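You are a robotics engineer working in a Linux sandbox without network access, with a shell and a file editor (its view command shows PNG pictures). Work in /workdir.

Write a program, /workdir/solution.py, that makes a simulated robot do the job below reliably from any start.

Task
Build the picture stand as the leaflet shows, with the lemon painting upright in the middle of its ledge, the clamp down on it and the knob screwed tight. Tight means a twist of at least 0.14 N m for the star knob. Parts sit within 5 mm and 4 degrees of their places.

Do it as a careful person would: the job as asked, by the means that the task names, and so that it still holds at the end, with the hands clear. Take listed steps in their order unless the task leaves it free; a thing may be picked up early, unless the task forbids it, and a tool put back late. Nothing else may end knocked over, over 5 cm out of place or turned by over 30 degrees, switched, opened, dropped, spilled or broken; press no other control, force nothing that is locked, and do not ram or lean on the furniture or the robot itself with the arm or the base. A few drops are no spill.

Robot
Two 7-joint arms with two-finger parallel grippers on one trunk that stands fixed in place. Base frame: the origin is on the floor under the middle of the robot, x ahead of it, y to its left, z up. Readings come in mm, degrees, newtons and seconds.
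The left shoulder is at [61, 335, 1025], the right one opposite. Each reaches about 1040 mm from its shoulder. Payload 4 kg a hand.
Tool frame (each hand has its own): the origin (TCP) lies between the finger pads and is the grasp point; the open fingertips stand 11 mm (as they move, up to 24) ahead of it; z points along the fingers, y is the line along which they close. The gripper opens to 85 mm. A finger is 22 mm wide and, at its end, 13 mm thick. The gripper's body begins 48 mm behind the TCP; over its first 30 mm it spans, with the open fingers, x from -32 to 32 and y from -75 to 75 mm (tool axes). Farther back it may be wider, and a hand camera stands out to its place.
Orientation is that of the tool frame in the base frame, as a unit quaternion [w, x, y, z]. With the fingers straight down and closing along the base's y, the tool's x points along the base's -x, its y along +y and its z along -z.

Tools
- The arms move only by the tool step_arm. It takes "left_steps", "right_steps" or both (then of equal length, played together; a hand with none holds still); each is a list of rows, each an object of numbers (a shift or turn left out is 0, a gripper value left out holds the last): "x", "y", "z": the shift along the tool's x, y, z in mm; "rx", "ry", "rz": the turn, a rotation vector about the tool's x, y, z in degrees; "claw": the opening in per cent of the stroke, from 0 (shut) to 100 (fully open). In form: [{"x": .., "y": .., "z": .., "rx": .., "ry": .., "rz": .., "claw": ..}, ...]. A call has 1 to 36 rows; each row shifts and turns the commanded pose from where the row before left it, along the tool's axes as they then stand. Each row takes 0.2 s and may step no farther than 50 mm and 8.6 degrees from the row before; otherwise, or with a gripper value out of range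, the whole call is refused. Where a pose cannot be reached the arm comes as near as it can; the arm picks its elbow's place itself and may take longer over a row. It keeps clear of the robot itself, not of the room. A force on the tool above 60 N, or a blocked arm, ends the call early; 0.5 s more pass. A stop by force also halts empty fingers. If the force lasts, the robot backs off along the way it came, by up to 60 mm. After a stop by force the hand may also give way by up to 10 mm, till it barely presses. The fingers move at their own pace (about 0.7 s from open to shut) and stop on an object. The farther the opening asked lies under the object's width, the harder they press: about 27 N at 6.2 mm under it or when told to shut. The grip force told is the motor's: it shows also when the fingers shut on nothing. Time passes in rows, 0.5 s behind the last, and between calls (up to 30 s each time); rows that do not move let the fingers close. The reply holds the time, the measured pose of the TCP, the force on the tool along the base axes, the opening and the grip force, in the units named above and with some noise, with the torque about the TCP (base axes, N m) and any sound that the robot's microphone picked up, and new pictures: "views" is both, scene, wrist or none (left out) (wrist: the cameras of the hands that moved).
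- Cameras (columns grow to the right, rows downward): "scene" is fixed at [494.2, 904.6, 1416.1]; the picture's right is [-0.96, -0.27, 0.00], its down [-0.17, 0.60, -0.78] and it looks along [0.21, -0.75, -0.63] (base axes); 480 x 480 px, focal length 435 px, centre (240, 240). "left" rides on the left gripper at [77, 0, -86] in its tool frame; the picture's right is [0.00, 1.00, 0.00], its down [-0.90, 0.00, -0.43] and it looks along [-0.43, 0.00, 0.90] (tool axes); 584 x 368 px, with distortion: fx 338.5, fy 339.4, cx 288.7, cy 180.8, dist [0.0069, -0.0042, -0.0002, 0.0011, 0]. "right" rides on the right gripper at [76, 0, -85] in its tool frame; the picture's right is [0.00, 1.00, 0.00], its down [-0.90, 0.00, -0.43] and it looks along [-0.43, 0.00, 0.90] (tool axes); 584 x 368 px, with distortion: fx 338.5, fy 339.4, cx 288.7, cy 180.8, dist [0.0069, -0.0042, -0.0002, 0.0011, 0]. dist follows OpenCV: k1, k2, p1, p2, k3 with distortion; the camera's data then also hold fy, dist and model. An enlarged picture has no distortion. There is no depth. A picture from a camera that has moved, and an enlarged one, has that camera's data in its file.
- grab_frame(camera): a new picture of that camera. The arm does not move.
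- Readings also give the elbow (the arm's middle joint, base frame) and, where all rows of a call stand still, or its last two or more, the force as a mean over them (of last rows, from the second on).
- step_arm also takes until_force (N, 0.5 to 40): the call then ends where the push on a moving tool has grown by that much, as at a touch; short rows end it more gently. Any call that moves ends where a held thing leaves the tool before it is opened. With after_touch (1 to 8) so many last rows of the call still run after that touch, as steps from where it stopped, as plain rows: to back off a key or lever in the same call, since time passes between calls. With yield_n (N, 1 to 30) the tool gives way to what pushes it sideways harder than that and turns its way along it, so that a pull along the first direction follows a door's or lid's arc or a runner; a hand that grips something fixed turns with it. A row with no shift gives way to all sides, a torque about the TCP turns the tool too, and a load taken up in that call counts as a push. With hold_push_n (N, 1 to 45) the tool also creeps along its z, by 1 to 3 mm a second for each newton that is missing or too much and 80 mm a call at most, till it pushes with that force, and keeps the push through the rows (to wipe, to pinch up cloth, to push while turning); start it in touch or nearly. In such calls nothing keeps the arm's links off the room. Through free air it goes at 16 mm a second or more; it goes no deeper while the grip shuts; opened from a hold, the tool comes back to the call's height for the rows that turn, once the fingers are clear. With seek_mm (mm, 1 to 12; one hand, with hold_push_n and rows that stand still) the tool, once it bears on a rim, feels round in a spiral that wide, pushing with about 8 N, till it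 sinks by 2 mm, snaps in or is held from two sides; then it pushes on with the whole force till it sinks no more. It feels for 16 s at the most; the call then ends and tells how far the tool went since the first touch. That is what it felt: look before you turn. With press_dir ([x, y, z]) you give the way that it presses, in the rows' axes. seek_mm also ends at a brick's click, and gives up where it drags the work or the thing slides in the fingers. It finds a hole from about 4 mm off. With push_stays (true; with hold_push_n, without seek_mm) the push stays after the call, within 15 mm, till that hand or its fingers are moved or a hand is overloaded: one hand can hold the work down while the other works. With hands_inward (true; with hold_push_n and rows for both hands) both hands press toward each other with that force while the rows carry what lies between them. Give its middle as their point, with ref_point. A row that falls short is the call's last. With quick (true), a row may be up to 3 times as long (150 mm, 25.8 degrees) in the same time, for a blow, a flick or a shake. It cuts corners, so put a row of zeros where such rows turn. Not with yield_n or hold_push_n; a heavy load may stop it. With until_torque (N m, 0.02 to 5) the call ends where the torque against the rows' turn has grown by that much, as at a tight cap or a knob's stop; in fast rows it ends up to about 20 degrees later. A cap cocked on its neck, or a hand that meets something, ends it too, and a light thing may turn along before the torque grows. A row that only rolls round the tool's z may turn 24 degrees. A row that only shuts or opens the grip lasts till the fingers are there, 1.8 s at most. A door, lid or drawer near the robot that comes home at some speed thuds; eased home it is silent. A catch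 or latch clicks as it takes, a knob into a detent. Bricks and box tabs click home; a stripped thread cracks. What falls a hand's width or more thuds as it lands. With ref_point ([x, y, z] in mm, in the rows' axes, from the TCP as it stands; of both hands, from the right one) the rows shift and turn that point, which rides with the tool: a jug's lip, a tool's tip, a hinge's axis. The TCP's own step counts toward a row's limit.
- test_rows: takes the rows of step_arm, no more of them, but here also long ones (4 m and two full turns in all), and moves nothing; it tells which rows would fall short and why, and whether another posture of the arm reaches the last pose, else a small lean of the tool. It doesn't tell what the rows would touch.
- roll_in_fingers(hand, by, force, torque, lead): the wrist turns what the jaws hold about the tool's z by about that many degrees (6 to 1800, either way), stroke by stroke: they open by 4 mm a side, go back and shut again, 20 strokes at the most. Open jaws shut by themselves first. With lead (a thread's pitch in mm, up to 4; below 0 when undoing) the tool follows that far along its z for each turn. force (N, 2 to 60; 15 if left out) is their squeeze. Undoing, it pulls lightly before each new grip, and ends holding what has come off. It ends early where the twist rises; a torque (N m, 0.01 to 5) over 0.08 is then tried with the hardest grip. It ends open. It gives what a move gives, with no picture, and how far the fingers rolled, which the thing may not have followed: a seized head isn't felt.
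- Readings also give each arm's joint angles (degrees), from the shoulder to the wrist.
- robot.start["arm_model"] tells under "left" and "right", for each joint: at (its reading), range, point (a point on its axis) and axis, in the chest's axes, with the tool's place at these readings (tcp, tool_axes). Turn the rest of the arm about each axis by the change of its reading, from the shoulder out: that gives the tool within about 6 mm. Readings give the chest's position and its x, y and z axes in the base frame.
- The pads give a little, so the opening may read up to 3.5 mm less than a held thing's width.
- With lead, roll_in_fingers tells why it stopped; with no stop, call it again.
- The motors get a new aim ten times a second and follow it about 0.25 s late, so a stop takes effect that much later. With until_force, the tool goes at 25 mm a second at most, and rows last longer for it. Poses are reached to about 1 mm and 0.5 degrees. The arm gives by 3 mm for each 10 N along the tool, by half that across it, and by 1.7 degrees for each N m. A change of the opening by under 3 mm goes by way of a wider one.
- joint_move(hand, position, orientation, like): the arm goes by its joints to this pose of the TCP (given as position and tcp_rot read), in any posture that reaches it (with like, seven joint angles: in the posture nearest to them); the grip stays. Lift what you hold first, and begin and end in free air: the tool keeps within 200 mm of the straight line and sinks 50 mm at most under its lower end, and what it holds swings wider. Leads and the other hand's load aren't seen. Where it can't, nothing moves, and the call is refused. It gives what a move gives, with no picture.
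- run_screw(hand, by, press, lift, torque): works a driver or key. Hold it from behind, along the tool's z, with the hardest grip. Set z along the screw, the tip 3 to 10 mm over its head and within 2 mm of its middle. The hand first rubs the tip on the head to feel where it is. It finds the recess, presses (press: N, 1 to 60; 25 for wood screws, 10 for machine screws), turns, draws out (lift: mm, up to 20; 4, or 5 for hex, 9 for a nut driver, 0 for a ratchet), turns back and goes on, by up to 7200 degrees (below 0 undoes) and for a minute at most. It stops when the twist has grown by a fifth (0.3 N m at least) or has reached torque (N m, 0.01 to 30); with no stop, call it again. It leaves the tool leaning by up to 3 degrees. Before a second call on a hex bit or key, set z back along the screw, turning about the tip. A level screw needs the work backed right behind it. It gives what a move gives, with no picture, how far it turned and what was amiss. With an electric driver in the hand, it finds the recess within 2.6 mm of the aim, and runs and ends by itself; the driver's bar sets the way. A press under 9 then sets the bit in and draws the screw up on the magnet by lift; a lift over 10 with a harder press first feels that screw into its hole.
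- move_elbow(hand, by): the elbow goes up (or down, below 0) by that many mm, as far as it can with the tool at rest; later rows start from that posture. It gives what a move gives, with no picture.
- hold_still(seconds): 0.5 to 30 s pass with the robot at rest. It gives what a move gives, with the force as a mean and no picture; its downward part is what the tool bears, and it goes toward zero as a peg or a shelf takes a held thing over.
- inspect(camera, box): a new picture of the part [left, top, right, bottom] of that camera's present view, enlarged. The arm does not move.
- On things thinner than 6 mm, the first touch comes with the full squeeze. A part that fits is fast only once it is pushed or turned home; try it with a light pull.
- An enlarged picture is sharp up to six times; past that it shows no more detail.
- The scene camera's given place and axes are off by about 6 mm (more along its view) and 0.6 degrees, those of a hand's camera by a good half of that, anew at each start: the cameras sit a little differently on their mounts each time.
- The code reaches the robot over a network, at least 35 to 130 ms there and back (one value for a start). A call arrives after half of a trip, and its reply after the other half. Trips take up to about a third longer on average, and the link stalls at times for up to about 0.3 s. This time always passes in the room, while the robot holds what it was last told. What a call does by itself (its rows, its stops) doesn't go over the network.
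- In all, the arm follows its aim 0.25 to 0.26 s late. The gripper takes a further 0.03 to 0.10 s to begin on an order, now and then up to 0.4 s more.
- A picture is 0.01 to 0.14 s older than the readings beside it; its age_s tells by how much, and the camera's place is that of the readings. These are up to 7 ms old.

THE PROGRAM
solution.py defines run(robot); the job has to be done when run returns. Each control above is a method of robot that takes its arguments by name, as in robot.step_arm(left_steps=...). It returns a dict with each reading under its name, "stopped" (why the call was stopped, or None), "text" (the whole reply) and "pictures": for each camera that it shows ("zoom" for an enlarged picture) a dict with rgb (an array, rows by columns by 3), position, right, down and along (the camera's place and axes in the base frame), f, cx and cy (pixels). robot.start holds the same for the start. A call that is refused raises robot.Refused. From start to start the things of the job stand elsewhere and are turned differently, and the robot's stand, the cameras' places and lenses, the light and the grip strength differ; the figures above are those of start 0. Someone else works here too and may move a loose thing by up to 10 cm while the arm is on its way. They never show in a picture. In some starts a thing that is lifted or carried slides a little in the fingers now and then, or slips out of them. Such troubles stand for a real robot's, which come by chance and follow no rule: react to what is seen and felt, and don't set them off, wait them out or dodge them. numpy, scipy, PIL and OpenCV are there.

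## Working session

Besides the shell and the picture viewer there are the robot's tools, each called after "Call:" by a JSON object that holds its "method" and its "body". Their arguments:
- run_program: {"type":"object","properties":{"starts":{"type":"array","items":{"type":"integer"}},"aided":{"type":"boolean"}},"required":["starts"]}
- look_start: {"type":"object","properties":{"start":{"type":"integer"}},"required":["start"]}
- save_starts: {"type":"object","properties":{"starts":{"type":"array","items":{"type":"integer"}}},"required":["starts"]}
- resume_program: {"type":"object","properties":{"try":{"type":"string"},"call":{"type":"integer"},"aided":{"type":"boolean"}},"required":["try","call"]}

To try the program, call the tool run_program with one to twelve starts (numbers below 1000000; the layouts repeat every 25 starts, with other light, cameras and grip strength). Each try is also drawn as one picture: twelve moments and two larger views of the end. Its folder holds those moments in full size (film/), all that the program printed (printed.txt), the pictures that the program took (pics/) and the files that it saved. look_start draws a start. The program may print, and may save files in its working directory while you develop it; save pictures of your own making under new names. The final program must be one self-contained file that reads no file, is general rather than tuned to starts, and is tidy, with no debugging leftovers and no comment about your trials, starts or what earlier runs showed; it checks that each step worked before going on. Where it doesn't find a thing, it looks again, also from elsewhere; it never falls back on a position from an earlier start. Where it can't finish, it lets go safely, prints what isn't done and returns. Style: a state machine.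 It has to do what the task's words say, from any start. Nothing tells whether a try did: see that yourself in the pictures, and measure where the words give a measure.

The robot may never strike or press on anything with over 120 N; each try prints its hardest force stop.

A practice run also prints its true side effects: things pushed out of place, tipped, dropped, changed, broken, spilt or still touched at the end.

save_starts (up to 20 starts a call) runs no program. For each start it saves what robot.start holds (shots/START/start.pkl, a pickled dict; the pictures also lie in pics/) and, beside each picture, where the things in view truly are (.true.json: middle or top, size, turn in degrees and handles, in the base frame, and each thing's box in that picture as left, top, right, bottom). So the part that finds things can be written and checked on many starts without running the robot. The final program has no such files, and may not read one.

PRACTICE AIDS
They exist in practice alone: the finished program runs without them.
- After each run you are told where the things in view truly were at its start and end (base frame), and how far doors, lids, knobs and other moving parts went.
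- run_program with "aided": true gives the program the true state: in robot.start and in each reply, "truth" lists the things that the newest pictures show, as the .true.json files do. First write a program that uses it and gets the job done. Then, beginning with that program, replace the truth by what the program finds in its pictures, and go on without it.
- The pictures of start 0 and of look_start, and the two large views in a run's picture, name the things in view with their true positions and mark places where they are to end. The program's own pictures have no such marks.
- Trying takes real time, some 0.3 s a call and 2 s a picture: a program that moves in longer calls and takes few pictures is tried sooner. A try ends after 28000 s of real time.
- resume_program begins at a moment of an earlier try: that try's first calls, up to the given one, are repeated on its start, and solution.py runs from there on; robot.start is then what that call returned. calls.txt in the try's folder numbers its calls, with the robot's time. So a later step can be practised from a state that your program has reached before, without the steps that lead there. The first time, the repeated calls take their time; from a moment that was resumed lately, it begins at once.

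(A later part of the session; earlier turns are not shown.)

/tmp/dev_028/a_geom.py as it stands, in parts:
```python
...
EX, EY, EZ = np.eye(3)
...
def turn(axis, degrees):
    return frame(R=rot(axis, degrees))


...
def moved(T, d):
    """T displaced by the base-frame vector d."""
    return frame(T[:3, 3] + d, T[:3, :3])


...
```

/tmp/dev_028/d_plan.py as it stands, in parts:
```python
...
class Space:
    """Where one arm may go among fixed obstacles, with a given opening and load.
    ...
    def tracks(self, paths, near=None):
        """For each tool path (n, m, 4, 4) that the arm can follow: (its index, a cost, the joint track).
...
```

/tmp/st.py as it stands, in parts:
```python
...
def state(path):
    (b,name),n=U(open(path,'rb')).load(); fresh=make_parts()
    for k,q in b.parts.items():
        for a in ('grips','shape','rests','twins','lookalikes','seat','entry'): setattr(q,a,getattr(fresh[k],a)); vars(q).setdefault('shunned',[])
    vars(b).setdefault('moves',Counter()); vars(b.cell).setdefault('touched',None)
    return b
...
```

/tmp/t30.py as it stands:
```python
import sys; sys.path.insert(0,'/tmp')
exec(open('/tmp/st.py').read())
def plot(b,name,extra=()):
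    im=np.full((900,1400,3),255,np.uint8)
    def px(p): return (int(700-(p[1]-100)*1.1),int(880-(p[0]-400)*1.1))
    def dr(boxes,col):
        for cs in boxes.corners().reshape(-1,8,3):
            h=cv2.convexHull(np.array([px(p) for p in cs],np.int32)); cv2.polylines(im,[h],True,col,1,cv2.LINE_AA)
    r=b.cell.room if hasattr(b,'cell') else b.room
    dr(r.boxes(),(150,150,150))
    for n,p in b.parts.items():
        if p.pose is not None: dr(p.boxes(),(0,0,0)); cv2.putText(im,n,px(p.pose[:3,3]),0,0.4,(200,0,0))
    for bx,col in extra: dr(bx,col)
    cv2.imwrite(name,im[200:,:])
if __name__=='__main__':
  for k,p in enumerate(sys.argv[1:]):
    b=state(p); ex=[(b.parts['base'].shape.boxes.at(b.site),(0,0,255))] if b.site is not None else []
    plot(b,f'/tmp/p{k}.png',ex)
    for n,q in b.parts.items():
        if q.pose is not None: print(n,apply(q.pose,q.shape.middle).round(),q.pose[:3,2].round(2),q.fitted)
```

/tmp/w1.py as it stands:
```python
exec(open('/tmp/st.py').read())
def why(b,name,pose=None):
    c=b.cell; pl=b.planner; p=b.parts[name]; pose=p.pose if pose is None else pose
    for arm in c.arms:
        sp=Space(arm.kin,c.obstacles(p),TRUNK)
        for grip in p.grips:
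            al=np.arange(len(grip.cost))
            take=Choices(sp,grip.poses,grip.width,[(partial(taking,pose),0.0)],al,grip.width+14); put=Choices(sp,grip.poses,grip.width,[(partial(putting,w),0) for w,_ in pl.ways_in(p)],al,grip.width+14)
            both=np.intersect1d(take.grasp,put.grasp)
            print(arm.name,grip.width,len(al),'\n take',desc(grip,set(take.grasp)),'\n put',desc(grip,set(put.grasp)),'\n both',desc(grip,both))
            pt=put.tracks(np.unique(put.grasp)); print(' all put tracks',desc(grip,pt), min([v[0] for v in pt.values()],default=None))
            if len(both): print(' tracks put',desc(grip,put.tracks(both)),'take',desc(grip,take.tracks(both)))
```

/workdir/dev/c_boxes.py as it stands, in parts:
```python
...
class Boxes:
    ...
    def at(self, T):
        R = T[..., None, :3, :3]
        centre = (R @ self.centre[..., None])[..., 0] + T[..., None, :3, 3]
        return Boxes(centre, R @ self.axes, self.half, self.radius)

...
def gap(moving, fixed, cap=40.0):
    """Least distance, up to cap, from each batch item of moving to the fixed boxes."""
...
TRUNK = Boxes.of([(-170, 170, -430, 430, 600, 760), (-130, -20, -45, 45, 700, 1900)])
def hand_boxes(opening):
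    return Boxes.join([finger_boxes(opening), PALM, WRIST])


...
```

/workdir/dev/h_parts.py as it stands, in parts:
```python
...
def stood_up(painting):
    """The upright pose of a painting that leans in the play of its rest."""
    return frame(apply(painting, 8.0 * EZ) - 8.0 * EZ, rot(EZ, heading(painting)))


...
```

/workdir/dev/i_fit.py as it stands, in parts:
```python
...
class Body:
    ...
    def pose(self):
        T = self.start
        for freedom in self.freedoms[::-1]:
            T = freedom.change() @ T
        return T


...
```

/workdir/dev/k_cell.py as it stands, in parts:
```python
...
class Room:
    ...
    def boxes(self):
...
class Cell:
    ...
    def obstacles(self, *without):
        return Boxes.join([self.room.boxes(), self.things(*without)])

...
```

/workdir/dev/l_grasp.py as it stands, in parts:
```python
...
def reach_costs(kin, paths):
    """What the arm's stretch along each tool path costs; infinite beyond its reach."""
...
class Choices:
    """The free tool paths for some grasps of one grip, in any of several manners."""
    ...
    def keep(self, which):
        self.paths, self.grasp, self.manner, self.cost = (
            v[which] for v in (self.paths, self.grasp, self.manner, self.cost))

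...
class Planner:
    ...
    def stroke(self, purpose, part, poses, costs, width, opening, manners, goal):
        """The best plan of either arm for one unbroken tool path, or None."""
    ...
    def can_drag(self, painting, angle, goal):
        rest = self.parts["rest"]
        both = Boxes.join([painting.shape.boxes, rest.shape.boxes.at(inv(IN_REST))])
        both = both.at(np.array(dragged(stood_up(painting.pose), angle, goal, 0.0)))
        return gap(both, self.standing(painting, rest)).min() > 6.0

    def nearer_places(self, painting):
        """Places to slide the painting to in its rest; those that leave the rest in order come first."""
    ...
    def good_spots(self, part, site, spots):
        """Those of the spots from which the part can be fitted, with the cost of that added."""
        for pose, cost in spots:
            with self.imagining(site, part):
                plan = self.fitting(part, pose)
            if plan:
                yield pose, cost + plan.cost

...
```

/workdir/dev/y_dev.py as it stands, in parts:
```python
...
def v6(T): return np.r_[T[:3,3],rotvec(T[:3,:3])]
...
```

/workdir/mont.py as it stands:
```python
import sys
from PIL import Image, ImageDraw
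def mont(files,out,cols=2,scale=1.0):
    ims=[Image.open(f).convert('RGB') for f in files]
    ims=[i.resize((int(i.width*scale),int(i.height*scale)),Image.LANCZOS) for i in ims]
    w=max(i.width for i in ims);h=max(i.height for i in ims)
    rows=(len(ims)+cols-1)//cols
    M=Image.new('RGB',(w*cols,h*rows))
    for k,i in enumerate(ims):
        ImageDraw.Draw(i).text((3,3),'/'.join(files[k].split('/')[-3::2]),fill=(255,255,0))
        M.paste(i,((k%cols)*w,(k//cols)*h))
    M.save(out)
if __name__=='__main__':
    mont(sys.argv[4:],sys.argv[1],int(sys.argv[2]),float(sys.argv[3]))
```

```bash
cd /workdir; export OPENBLAS_NUM_THREADS=1; cat > /tmp/t40.py <<'E'
exec(open('/tmp/w1.py').read())
import time
b=state('runs/030_start13/s_choose_move_533.pkl'); pl=b.planner; p=b.parts['painting']; site=b.parts['base'].pose
for n,q in b.parts.items(): print(n,v6(q.pose).round(),q.fitted)
print('room',vars(b.cell.room))
t=time.time(); near=pl.nearer_places(p); print(len(near),time.time()-t)
good=list(pl.good_spots(p,site,near)); print(len(good),time.time()-t)
for T,c in good[:12]: print(v6(T).round(),round(c), [a for a in (0,10,18,25,31,37) if pl.can_drag(p,np.sign(p.pose[0,1])*a,T)])
for T,c in near[:40]: print('n',v6(T).round()[[0,1,5]],round(c))
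E
python3 /tmp/t40.py 2>&1 | cut -c1-200 | head -90; python3 /tmp/t30.py runs/030_start13/s_choose_move_533.pkl
```

```text
base [624. -50. 740.   0.  -0. -97.] False
mast [596. -47. 759. -10.  11. -97.] True
right post [ 585. -136.  759.  -10.   11.  -97.] True
left post [606.  42. 759. -10.  11. -97.] True
ledge [602. -48. 786.  -9.  10. -97.] True
rail [632. -50. 918.  -9.  11. -97.] True
painting [ 921. -327.  747.   -3.    2.  -80.] False
clamp [ 879. -166.  756.  -82.  -44.   44.] False
knob [ 741. -267.  740.   -0.    0.   34.] False
rest [ 931. -326.  740.    0.    0.  -80.] False
block [ 745. -395.  740.    0.   -0.   -0.] False
room {'table': np.float64(740.0001667360951), 'front': np.float64(534.0), 'wall': np.float64(-673.0), 'leaflet': array([[  0.97,  -0.24,   0.  , 957.37],
       [  0.24,   0.97,   0.  , 178.35],
       [  0.  ,   0.  ,   1.  ,   0.  ],
       [  0.  ,   0.  ,   0.  ,   1.  ]]), 'leaflet_half': np.float64(242.38801230346465), 'clutter': 0.0}
143 0.7497634887695312
12 18.887192964553833
[ 921. -327.  747.   -0.   -0. -132.] 271 [0, 10, 18, 25, 31, 37]
[ 901. -327.  747.   -0.   -0. -132.] 261 [0, 10, 18, 25, 31, 37]
[ 887. -327.  747.   -0.   -0. -132.] 255 [0, 10, 18, 25, 31, 37]
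[ 921. -303.  747.   -0.   -0. -132.] 274 [0, 10, 18, 25, 31, 37]
[ 879. -327.  747.   -0.   -0. -132.] 254 [0, 10, 18, 25, 31, 37]
[ 901. -303.  747.   -0.   -0. -132.] 262 [0, 10, 18, 25, 31, 37]
[ 901. -351.  747.   -0.   -0. -132.] 283 [0, 10, 18, 25, 31, 37]
[ 887. -303.  747.   -0.   -0. -132.] 259 [0, 10, 18, 25, 31, 37]
[ 887. -351.  747.   -0.   -0. -132.] 274 [0, 10, 18, 25, 31, 37]
[ 851. -303.  747.   -0.   -0. -119.] 282 [0, 10, 18, 25, 31, 37]
[ 879. -303.  747.   -0.   -0. -132.] 259 [0, 10, 18, 25, 31, 37]
[ 879. -351.  747.   -0.   -0. -132.] 270 [0, 10, 18, 25, 31, 37]
n [ 901. -327.  -80.] 8
n [ 921. -327.  -93.] 10
n [ 921. -327.  -67.] 10
n [ 887. -327.  -80.] 14
n [ 921. -303.  -80.] 14
n [ 921. -351.  -80.] 14
n [ 879. -327.  -80.] 17
n [ 901. -303.  -80.] 17
n [ 901. -351.  -80.] 17
n [ 901. -327.  -93.] 18
n [ 901. -327.  -67.] 18
n [ 921. -327. -106.] 21
n [ 921. -327.  -54.] 21
n [ 887. -303.  -80.] 21
n [ 887. -351.  -80.] 21
n [ 887. -327.  -93.] 24
n [ 887. -327.  -67.] 24
n [ 921. -303.  -93.] 25
n [ 921. -303.  -67.] 25
n [ 921. -351.  -93.] 25
n [ 921. -351.  -67.] 25
n [ 879. -327.  -93.] 27
n [ 879. -327.  -67.] 27
n [ 901. -303.  -93.] 28
n [ 901. -303.  -67.] 28
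n [ 901. -351.  -93.] 28
n [ 901. -351.  -67.] 28
n [ 901. -327. -106.] 29
n [ 901. -327.  -54.] 29
n [ 887. -303.  -93.] 32
n [ 887. -303.  -67.] 32
n [ 887. -351.  -93.] 32
n [ 887. -351.  -67.] 32
n [ 887. -327. -106.] 34
n [ 887. -327.  -54.] 34
n [ 921. -303. -106.] 35
n [ 921. -303.  -54.] 35
n [ 921. -351. -106.] 35
n [ 921. -351.  -54.] 35
n [ 879. -327. -106.] 38
base [624. -50. 766.] [-0.  0.  1.] False
mast [628. -51. 900.] [ 0.22 -0.03  0.97] True
right post [ 605. -138.  847.] [ 0.22 -0.03  0.97] True
left post [627.  40. 847.] [ 0.22 -0.03  0.97] True
ledge [592. -46. 806.] [ 0.21 -0.03  0.98] True
rail [634. -50. 926.] [ 0.21 -0.03  0.98] True
painting [ 926. -326.  826.] [0.06 0.01 1.  ] False
clamp [ 860. -153.  769.] [-0.83  0.56 -0.  ] False
knob [ 741. -267.  761.] [-0.  0.  1.] False
rest [ 931. -326.  751.] [0. 0. 1.] False
block [ 745. -395.  750.] [-0. -0.  1.] False
```

View /tmp/p0.png

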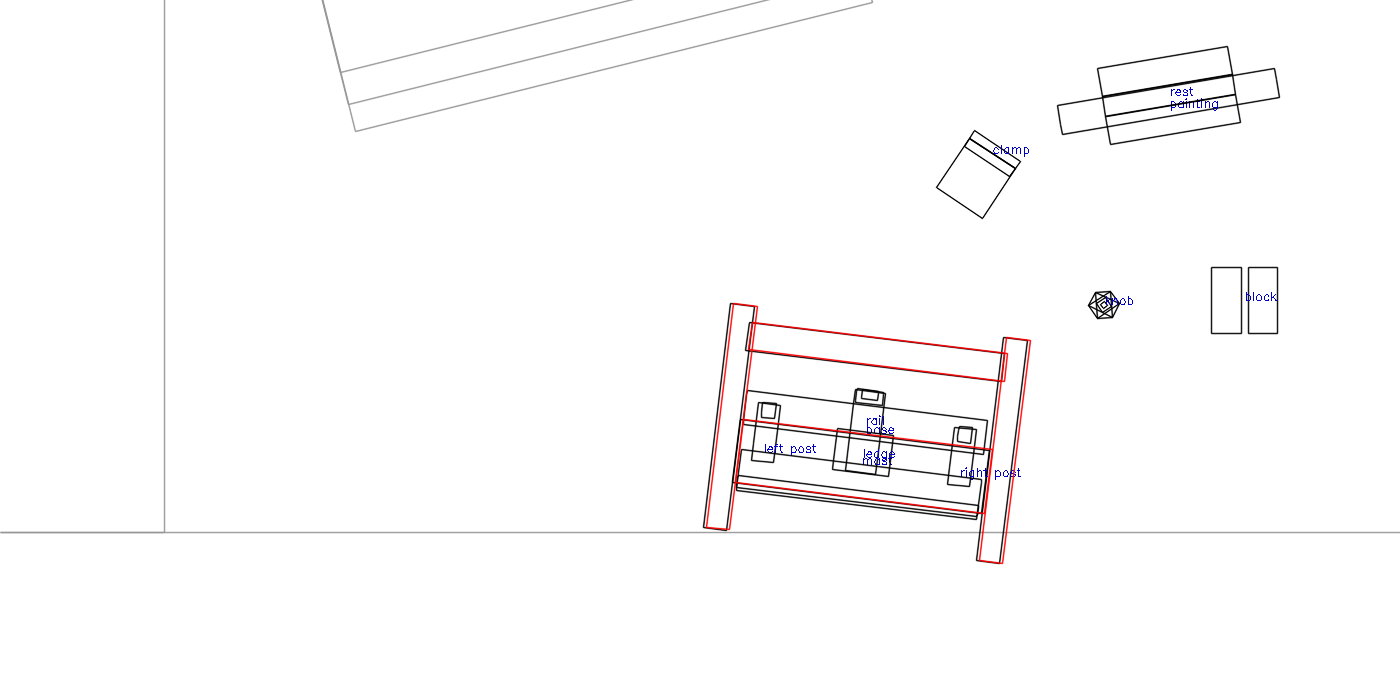

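```bash
cd /workdir; ls runs/030_start13 | grep -v "^m[0-9]\|^s_" | head -40; head -32 runs/030_start13/printed.txt | cut -c1-200; grep -n "knob\|block" runs/030_start13/printed.txt | cut -c1-200 | head -20; ls shots | head -40
```

```text
c238_ledge_0.jpg
c238_ledge_1.jpg
calls.txt
f249_ledge_0.jpg
f249_ledge_1.jpg
f249_ledge_2.jpg
f422_rail_0.jpg
f422_rail_1.jpg
f422_rail_2.jpg
f478_rail_0.jpg
f478_rail_1.jpg
f478_rail_2.jpg
film
film.png
pics
printed.txt
solution.py
WILL DROP {'rail', 'clamp', 'ledge'}
[0] t=0 cpu=5 survey
table 0.056578899580435736 0.3390414574665386 [ 1.95 -0.12 -1.58 -0.31 -0.19 -0.34 -1.8   1.   -0.13 -0.16  0.04  0.17  0.  ]
    base [0.82]
    painting [0.81]
    ledge [0.88, 0.33, 0.42]
    mast [0.85, 0.79, 0.56]
    rail [0.87, 0.47]
    right post [0.82, 0.82, 0.61, 0.61, 0.62]
    left post [0.82, 0.61]
    clamp [0.66]
    knob [0.64, 0.53]
    block [0.62]
[32] t=74 cpu=32 search
[32] t=74 cpu=32 choose_site
site [630. -49.] -90 1005 []
site [624. -49.] -90 1005 []
site [625. -61.] -83 2935 []
site [645. -57.] -87 998 []
site [624. -53.] -97 993 []
[32] t=74 cpu=95 choose_move
[32] t=74 cpu=96 take base left cost 4 w 52 grasp [-12. -27.  42.] [ 0.7 -0.1 -0.7] [624. -53.]
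    [38] confirm base 1104 0.81 0.76 [ 0.1  0.1  0.   0.  -0.  -0. ]
    [40] confirm base 900 0.84 0.72 [ 0.3 -0.2  0.   0.  -0.   0. ]
    [42] confirm base 664 0.77 0.62 [-0.   0.1  0.   0.   0.   0. ]
[46] t=131 cpu=96 carry
[48] t=138 cpu=97 set_down
    [61] confirm base 2652 0.8 0.74 [-1.7 -0.7  0.   0.   0.   0.2]
[61] t=154 cpu=97 search
[61] t=154 cpu=97 choose_move
[61] t=154 cpu=98 take mast left cost 43 w 28 grasp [  0. -22. 100.] [0. 1. 0.] fits
    [65] confirm mast 400 0.94 0.92 [-0.8  0.   1.   0.   0.  -0. ]
12:    knob [0.64, 0.53]
13:    block [0.62]
95:    [249] confirm knob 83 0.55 0.46 [-0.3 -1.3  0.  -0.   0.  -4.2]
178:    [478] confirm knob 54 0.69 0.62 [-0.5 -0.3  0.  -0.   0.   0.5]
204:Not done: fitting the painting, fitting the clamp, fitting the knob, tightening the knob
0
1
10
11
2
3
4
5
6
7
8
9
```

```bash
cd /workdir; ls runs/030_start13/pics | head -20; python3 - <<'E'
import cv2,glob
fs=sorted(glob.glob('/workdir/runs/030_start13/pics/*right.png'))[:4]
print(fs)
E
python3 mont.py /tmp/m.png 3 0.9 $(ls runs/030_start13/pics/*.png | head -9)
```

```text
000_left.json
000_left.png
000_right.json
000_right.png
000_scene.json
000_scene.png
006_right.json
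006_right.png
010_right.json
010_right.png
014_right.json
014_right.png
017_right.json
017_right.png
021_right.json
021_right.png
026_left.json
026_left.png
030_left.json
030_left.png
['/workdir/runs/030_start13/pics/000_right.png', '/workdir/runs/030_start13/pics/006_right.png', '/workdir/runs/030_start13/pics/010_right.png', '/workdir/runs/030_start13/pics/014_right.png']
```

View /tmp/m.png

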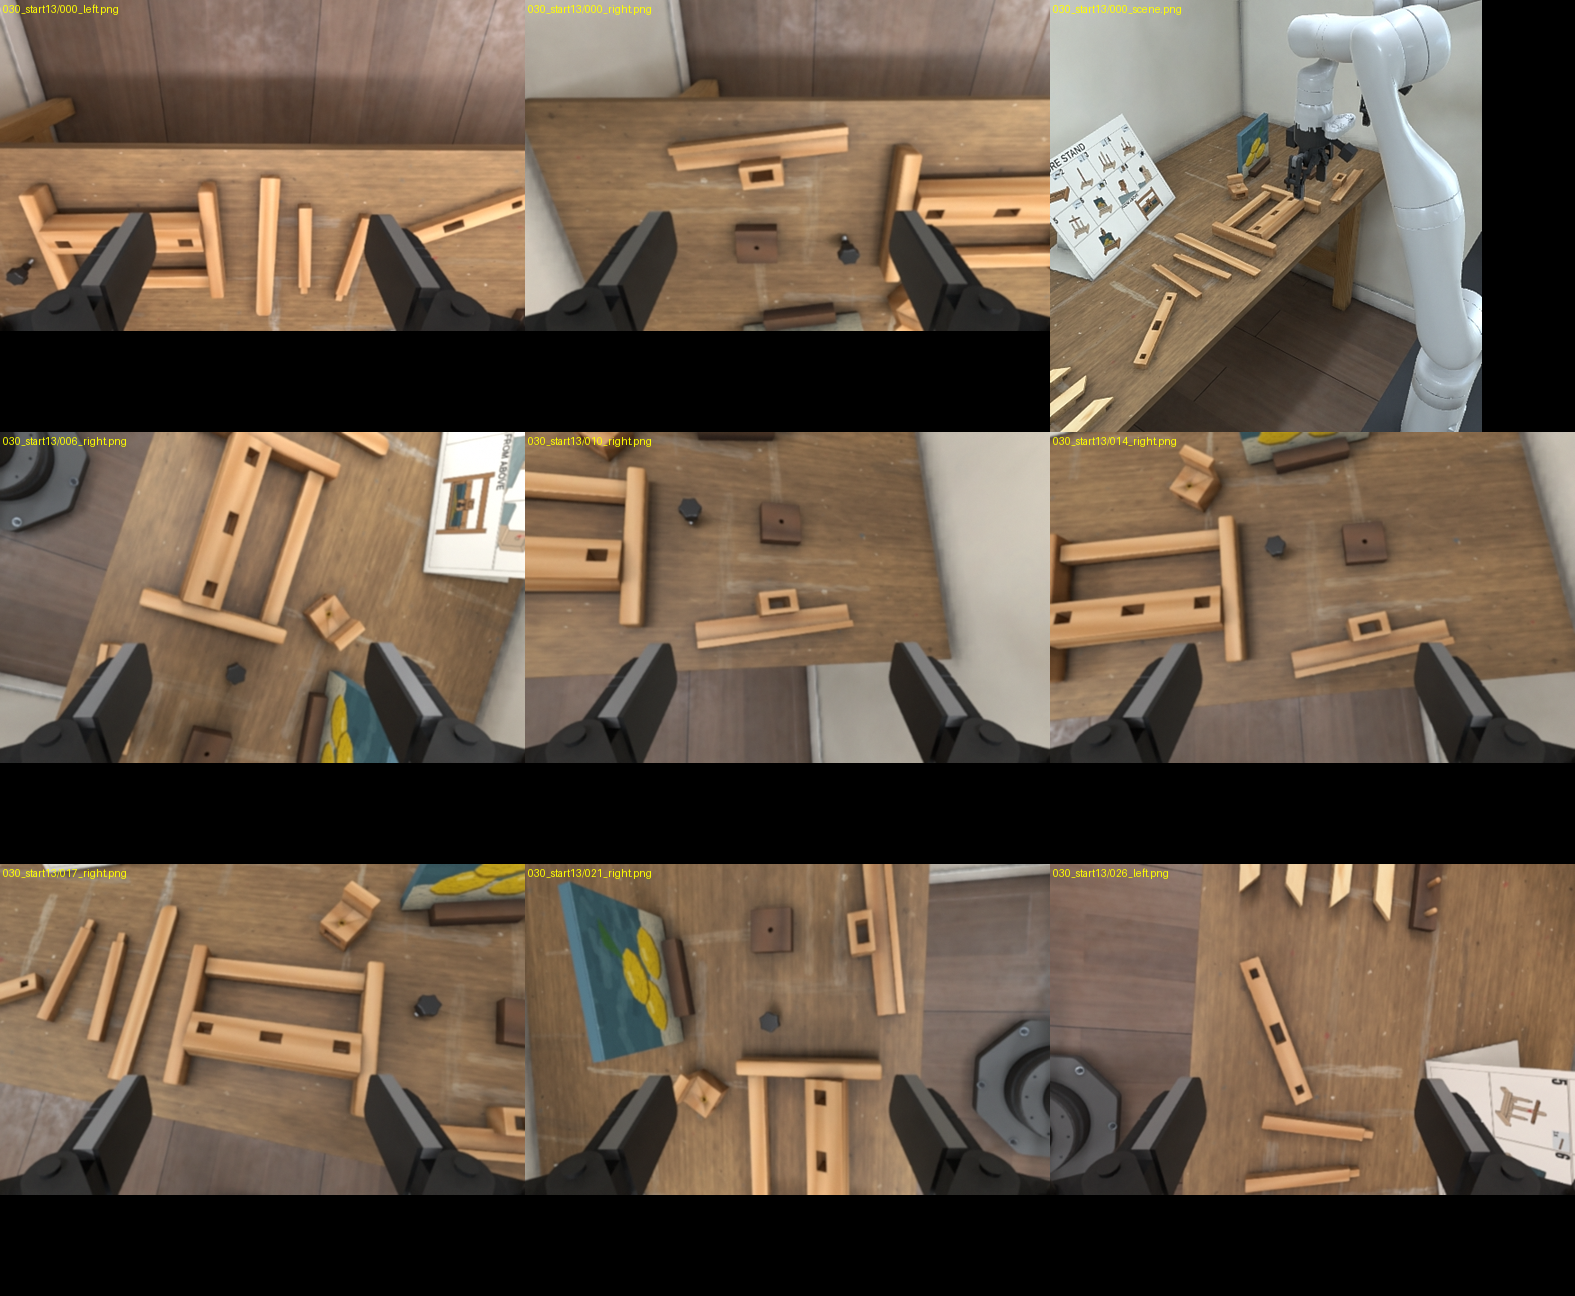

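```bash
cd /workdir; export OPENBLAS_NUM_THREADS=1; cat > /tmp/t40.py <<'E'
exec(open('/tmp/w1.py').read())
import time
b=state('runs/030_start13/s_choose_move_533.pkl'); pl=b.planner; p=b.parts['painting']; site=b.parts['base'].pose
near=pl.nearer_places(p)
grip, start, side = p.grips[0], stood_up(p.pose), np.sign(p.pose[0, 1])
costs = np.where((grip.poses[:, 2, 3] > 140.0) & (grip.poses[:, 2, 2] < -0.45), grip.cost, np.inf)
def tr(goal):
    manners = [(partial(drawing, start, side * angle, goal, side * last), angle + 0.6 * last)
                           for angle in (0, 10, 18, 25, 31, 37) if pl.can_drag(p, side * angle, goal)
                           for last in {0, angle // 2, angle}]
    plan=pl.stroke("draw", p, grip.poses, costs, grip.width, grip.width + 40.0, manners, goal)
    return plan and round(plan.cost)
for x,yaw in ((-42,0),(-42,-26),(-42,-52),(-70,-39),(-100,-26),(-100,-39),(-100,-52),(-100,0),(-100,26)):
    goal=moved(start@turn(EZ,yaw),(x,0,0))
    print(x,yaw,pl.can_drag(p,0,goal),tr(goal),[round(c) for _,c in pl.good_spots(p,site,[(goal,0)])])
print('without clamp, knob')
b.parts['clamp'].pose=None; kp=b.parts['knob'].pose; b.parts['knob'].pose=moved(kp,(0,-200,0))
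for x,yaw in ((-42,0),(-42,-26),(-42,-52),(-70,-39),(-100,-26),(-100,-39),(-100,-52),(-100,0),(-100,26)):
    goal=moved(start@turn(EZ,yaw),(x,0,0))
    print(x,yaw,pl.can_drag(p,0,goal),tr(goal),[round(c) for _,c in pl.good_spots(p,site,[(goal,0)])])
E
python3 /tmp/t40.py 2>&1 | cut -c1-200 | head -90
```

```text
-42 0 True None []
-42 -26 True None []
-42 -52 True None [46]
-70 -39 True None []
Traceback (most recent call last):
  File "/tmp/t40.py", line 15, in <module>
    print(x,yaw,pl.can_drag(p,0,goal),tr(goal),[round(c) for _,c in pl.good_spots(p,site,[(goal,0)])])
                                      ~~^^^^^^
  File "/tmp/t40.py", line 11, in tr
    plan=pl.stroke("draw", p, grip.poses, costs, grip.width, grip.width + 40.0, manners, goal)
  File "<string>", line 2160, in stroke
  File "<string>", line 2036, in __init__
ValueError: need at least one array to concatenate
```

```bash
cd /workdir; export OPENBLAS_NUM_THREADS=1; cat > /tmp/t40.py <<'E'
exec(open('/tmp/w1.py').read())
import time
b=state('runs/030_start13/s_choose_move_533.pkl'); pl=b.planner; p=b.parts['painting']; site=b.parts['base'].pose
grip, start, side = p.grips[0], stood_up(p.pose), np.sign(p.pose[0, 1])
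costs = np.where((grip.poses[:, 2, 3] > 140.0) & (grip.poses[:, 2, 2] < -0.45), grip.cost, np.inf)
print(v6(p.pose),v6(start),side,v6(b.cell.drawn))
def tr(goal):
  for angle in (0, 10, 18, 25, 31, 37,45):
    manners = [(partial(drawing, start, side * angle, goal, side * last), angle + 0.6 * last) for last in {0, angle // 2, angle}]
    arm=b.cell.arms[1] if b.cell.arms[1].name=='right' else b.cell.arms[0]
    sp=Space(arm.kin, b.cell.obstacles(p), TRUNK)
    g=np.flatnonzero(np.isfinite(costs))
    paths=np.concatenate([m(grip.poses[g]) for m,_ in manners])
    rc=reach_costs(arm.kin,paths)
    ch=Choices(sp,grip.poses,grip.width,manners,g,grip.width+40)
    n1=len(ch.cost)
    ch.keep(gap(hand_boxes(grip.width+40).at(ch.paths[:, 2]), p.boxes()) > 2.0)
    t=ch.tracks(np.unique(ch.grasp)[:200]) if len(ch.cost) else {}
    print('  ',angle,pl.can_drag(p,side*angle,goal),len(paths),np.isfinite(rc).sum(),n1,len(ch.cost),len(t))
for x,yaw in ((-42,0),(-42,-52)):
    goal=moved(start@turn(EZ,yaw),(x,0,0)); print(x,yaw); tr(goal)
E
python3 /tmp/t40.py 2>&1 | cut -c1-200 | head -90; cat dev/d_plan.py
```

```text
[ 920.88 -326.89  746.6    -2.81    2.37  -80.3 ] [ 921.35 -326.81  746.58    0.      0.    -80.32] 1.0 [0. 0. 0. 0. 0. 0.]
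-42 0
   0 True 700 0 0 0 0
   10 True 2100 0 0 0 0
   18 True 2100 66 66 0 0
   25 True 2100 338 338 0 0
   31 True 2100 748 738 0 0
   37 True 2100 902 861 0 0
   45 True 2100 976 873 0 0
-42 -52
   0 True 700 0 0 0 0
   10 True 2100 0 0 0 0
   18 True 2100 0 0 0 0
   25 True 2100 150 150 0 0
   31 True 2100 302 302 0 0
   37 True 2100 408 408 0 0
   45 True 2100 510 498 0 0
# ---------------------------------------------------------- motion planning

SWIVELS = np.arange(-90.0, 91.0, 15.0)
JOINT_COST = np.array([1.0, 1.0, 0.7, 0.8, 0.6, 0.7, 0.45])


class Space:
    """Where one arm may go among fixed obstacles, with a given opening and load.

    The brink is the least x that the tool should keep to.
    """

    def __init__(self, kin, obstacles, robot, opening=85.0, load=None):
        self.kin, self.obstacles, self.robot = kin, obstacles, robot
        self.hand = hand_boxes(opening)
        self.tool = self.hand if load is None else Boxes.join([self.hand, load])
        self.above_table = obstacles.some(obstacles.centre[:, 2] > TABLE_HEIGHT)
        self.brink = -np.inf

    def clearance(self, q, cap=40.0, with_tool=True):
        """Room in mm; the links and the rest of the robot get an extra margin."""
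        q = np.atleast_2d(q)
        if len(q) > 300:
            return np.concatenate([self.clearance(q[i:i + 300], cap, with_tool) for i in range(0, len(q), 300)])
        T, points = self.kin.forward(q)
        limbs, tool = limb_boxes(self.kin, points), self.tool.at(T)
        outer = Boxes(limbs.centre[:, :4], limbs.axes[:, :4], limbs.half[:4], limbs.radius[:4])
        room = gap(Boxes.join([tool] * with_tool + [limbs.grown(8.0)]), self.obstacles, cap)
        room = np.minimum(room, gap(Boxes.join([tool, outer]), self.robot, cap + 15.0) - 15.0)
        room = np.minimum(room, 0.4 * (T[:, 0, 3] - self.brink))
        shoulder, upper = points[:, 1:2], points[:, 3:4] - points[:, 1:2]
        along = np.clip(((tool.centre - shoulder) * upper).sum(2, keepdims=True) / self.kin.upper ** 2, -0.7, 1)
        own = np.linalg.norm(tool.centre - shoulder - along * upper, axis=2)
        return np.minimum(room, (own - np.linalg.norm(self.tool.half, axis=1) - 70.0).min(1))

    def within_reach(self, poses):
        wrist = poses[:, :3, 3] - self.kin.hand * poses[:, :3, 2]
        return np.linalg.norm(wrist - self.kin.shoulder, axis=1) < self.kin.upper + self.kin.fore - 5.0

    def postures(self, poses, margin=6.0):
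        """All postures for poses (n, 4, 4) as (index of the pose, joints, swivel, flip)."""
        index, swivel, flip = (g.ravel() for g in np.meshgrid(np.arange(len(poses)), SWIVELS, (1.0, -1.0)))
        ok = self.within_reach(poses)[index]
        index, swivel, flip = index[ok], swivel[ok], flip[ok]
        q = self.kin.inverse(poses[index], swivel, flip) if len(index) else np.zeros((0, 7))
        ok = self.kin.margin(q) > margin
        return index[ok], q[ok], swivel[ok], flip[ok]

    def follow(self, q, poses):
        """Joint tracks (n, m, 7) along poses (n, m, 4, 4) with least joint motion; nan if lost."""
        q, track = q.copy(), []
        for k in range(poses.shape[1]):
            for _ in range(3):
                T = self.kin.forward(q)[0]
                w = Rotation.from_matrix(poses[:, k, :3, :3] @ T[:, :3, :3].transpose(0, 2, 1)).as_rotvec()
                e = np.concatenate([poses[:, k, :3, 3] - T[:, :3, 3], 300.0 * w], 1)
                J = self.kin.jacobian(q)
                Jt = J.transpose(0, 2, 1)
                q = q + np.degrees(Jt @ np.linalg.solve(J @ Jt + 25.0 * np.eye(6), e[..., None]))[..., 0]
            track.append(np.where(np.linalg.norm(e, axis=1, keepdims=True) < 2.0, q, np.nan))
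        return np.stack(track, 1)

    def tracks(self, paths, near=None):
        """For each tool path (n, m, 4, 4) that the arm can follow: (its index, a cost, the joint track).

        Near holds a posture for each path that its track should stay close to.
        """
        if not len(paths):
            return []
        index, q, swivel, _ = self.postures(paths[:, 0], 8.0)
        if not len(q):
            return []
        track = np.concatenate([q[:, None], self.follow(q, paths[index, 1:])], 1)
        margin = self.kin.margin(track).min(1)
        cost = np.maximum(25.0 - margin, 0.0) + 0.12 * np.abs(swivel)
        cost += 0.3 * np.maximum(20.0 - np.abs(track[..., 5]).min(1), 0.0)
        cost += 0.1 * np.abs(np.diff(track, axis=1)).max(2).sum(1)
        if near is not None:
            cost += 0.12 * np.linalg.norm((q - near[index]) * JOINT_COST, axis=1)
        found = []
        for i in np.unique(index[margin > 6.0]):
            rows = np.flatnonzero((index == i) & (margin > 6.0))
            for row in rows[np.argsort(cost[rows])][:8]:
                room = self.clearance(track[row, ::2], 30.0, False).min()
                if room > 8.0 and self.clearance(q[row], 10.0)[0] > 6.0:
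                    found.append((i, cost[row] + 0.5 * (30.0 - room), track[row]))
                    if room > 25.0:
                        break
        return found

    def segment_free(self, a, b, need):
        steps = max(2, int(np.abs(b - a) @ (0.5, 0.5, 0.4, 0.4, 0.25, 0.25, 0.15)) + 2)
        q = np.linspace(a, b, steps)
        return all((self.clearance(part, 30.0) >= need(part)).all()
                   for part in (q[::4], q[2::4], q[1::2]) if len(part))

    def room_needed(self, start, goal, room=22.0):
        """The room to ask for at postures on a way; it grows from what the way's ends have."""
        ends = np.array([start, goal])
        have = np.minimum(self.clearance(ends) - 1.5, room)
        return lambda q: np.minimum((have + 0.6 * np.abs(q[:, None] - ends).max(2)).min(1), room)

    def arches(self, start, goal, point, rng, count=900):
        """Joint paths that take a point of the tool along arches over the straight line, and that point's places."""
        t = np.linspace(0.0, 1.0, int(np.clip(np.abs(goal - start).max() / 40.0 + 3.5, 4, 7)))[:, None]
        t_warped = t ** np.exp(rng.uniform(-0.5, 0.5, (count, 1, 1)))
        bulge = np.sin(np.pi * t).clip(0.0) ** 0.6 * rng.uniform(0.0, 1.0, (count, 1, 1))
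        a, b = self.kin.forward(np.array([start, goal]))[0][:, :3] @ np.r_[point, 1.0]
        places = a + t * (b - a) + bulge * rng.uniform((-200.0, -200.0, -80.0), (120.0, 200.0, 320.0), (count, 1, 3))
        q = (start + t_warped * (goal - start) + 25.0 * bulge * rng.normal(size=(count, 1, 7))).reshape(-1, 7)
        for _ in range(8):
            T, points, axes = self.kin.forward(q, True)
            reached = T[:, :3] @ np.r_[point, 1.0]
            Jt = np.cross(axes, reached[:, None] - points[:, :7])
            miss = (places.reshape(-1, 3) - reached)[..., None]
            q = q + np.degrees(Jt @ np.linalg.solve(Jt.transpose(0, 2, 1) @ Jt + 1e4 * np.eye(3), miss))[..., 0]
        q = q.reshape(count, -1, 7)
        ok = self.kin.margin(q[:, 1:-1]).min(1) > 5.0
        return q[ok], reached.reshape(count, -1, 3)[ok]

    def carrying(self, start, goal, point, risk, rng):
        """Joint waypoints that carry the point by a short way of little risk, or None."""
        need = self.room_needed(start, goal)
        paths, places = self.arches(start, goal, point, rng)
        cost = (np.linalg.norm(np.diff(places, axis=1), axis=2) * risk(places[:, 1:], places[:, :-1])).sum(1)
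        cost += 2.0 * np.linalg.norm(np.diff(paths, axis=1) * JOINT_COST, axis=2).sum(1)
        paths = paths[np.argsort(cost)]
        for batch in np.split(paths, np.arange(40, len(paths), 40)) if len(paths) else ():
            q = np.concatenate([batch[:, 1:-1], (batch[:, 1:] + batch[:, :-1]) / 2], 1).reshape(-1, 7)
            for path in batch[(self.clearance(q, 30.0) >= need(q)).reshape(len(batch), -1).all(1)]:
                if all(self.segment_free(a, b, need) for a, b in zip(path, path[1:])):
                    return [*path[1:-1], goal]
        return None

    def route(self, start, goal, rng, straight=True):
        """A list of joint waypoints from start to goal, or None."""
        need = self.room_needed(start, goal)
        if straight and self.segment_free(start, goal, need):
            return [goal]
        path = self.detour(start, goal, rng, need) or self.grow_trees(start, goal, rng, need)
        if path is None or len(path) == 3:
            return path and path[1:]
        i, short = 0, []
        while i < len(path) - 1:
            i = next(j for j in range(len(path) - 1, i, -1)
                     if j == i + 1 or self.segment_free(path[i], path[j], need))
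            short.append(path[i])
        return short

    def detour(self, start, goal, rng, need):
        spread = np.array([25.0, 25.0, 25.0, 25.0, 25.0, 25.0, 20.0]) * rng.uniform(0.3, 1.5, (400, 1))
        via = start + rng.uniform(0.0, 1.0, (400, 1)) * (goal - start) + spread * rng.normal(size=(400, 7))
        via = via[self.kin.margin(via) > 5.0]
        via = via[self.clearance(via) >= 35.0]
        cost = sum(np.linalg.norm((via - q) * JOINT_COST, axis=1) for q in (start, goal))
        for q in via[np.argsort(cost)[:40]]:
            if self.segment_free(start, q, need) and self.segment_free(q, goal, need):
                return [start, q, goal]
        return None

    def grow_trees(self, start, goal, rng, need):
        trees = [([start], [-1]), ([goal], [-1])]
        low = np.maximum(np.minimum(start, goal) - 70.0, self.kin.low + 5.0)
        high = np.minimum(np.maximum(start, goal) + 70.0, self.kin.high - 5.0)

        def extend(tree, target):
            i = int(np.argmin(np.linalg.norm((np.array(tree[0]) - target) * JOINT_COST, axis=1)))
            d = target - tree[0][i]
            q = tree[0][i] + d * min(1.0, 25.0 / (np.linalg.norm(d * JOINT_COST) + 1e-9))
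            if not self.segment_free(tree[0][i], q, need):
                return None
            tree[0].append(q)
            tree[1].append(i)
            return q

        def branch(tree):
            i = len(tree[0]) - 1
            while i >= 0:
                yield tree[0][i]
                i = tree[1][i]

        for k in range(1200):
            q = extend(trees[k % 2], rng.uniform(low, high))
            while q is not None:
                reached = extend(trees[1 - k % 2], q)
                if reached is None:
                    break
                if np.allclose(reached, q):
                    return list(branch(trees[0]))[::-1] + list(branch(trees[1]))[1:]
        return None

    def legs(self, a, b):
        """Cuts a joint segment till the tool stays near the straight line on each leg."""
        p = self.kin.forward(np.linspace(a, b, 13))[0][:, :3, 3]
        astray = np.linalg.norm(p - np.linspace(p[0], p[-1], 13), axis=1).max()
        if astray < 110.0 and p[:, 2].min() > min(p[0, 2], p[-1, 2]) - 25.0:
            return [b]
        middle = (a + b) / 2
        return self.legs(a, middle) + self.legs(middle, b)
```

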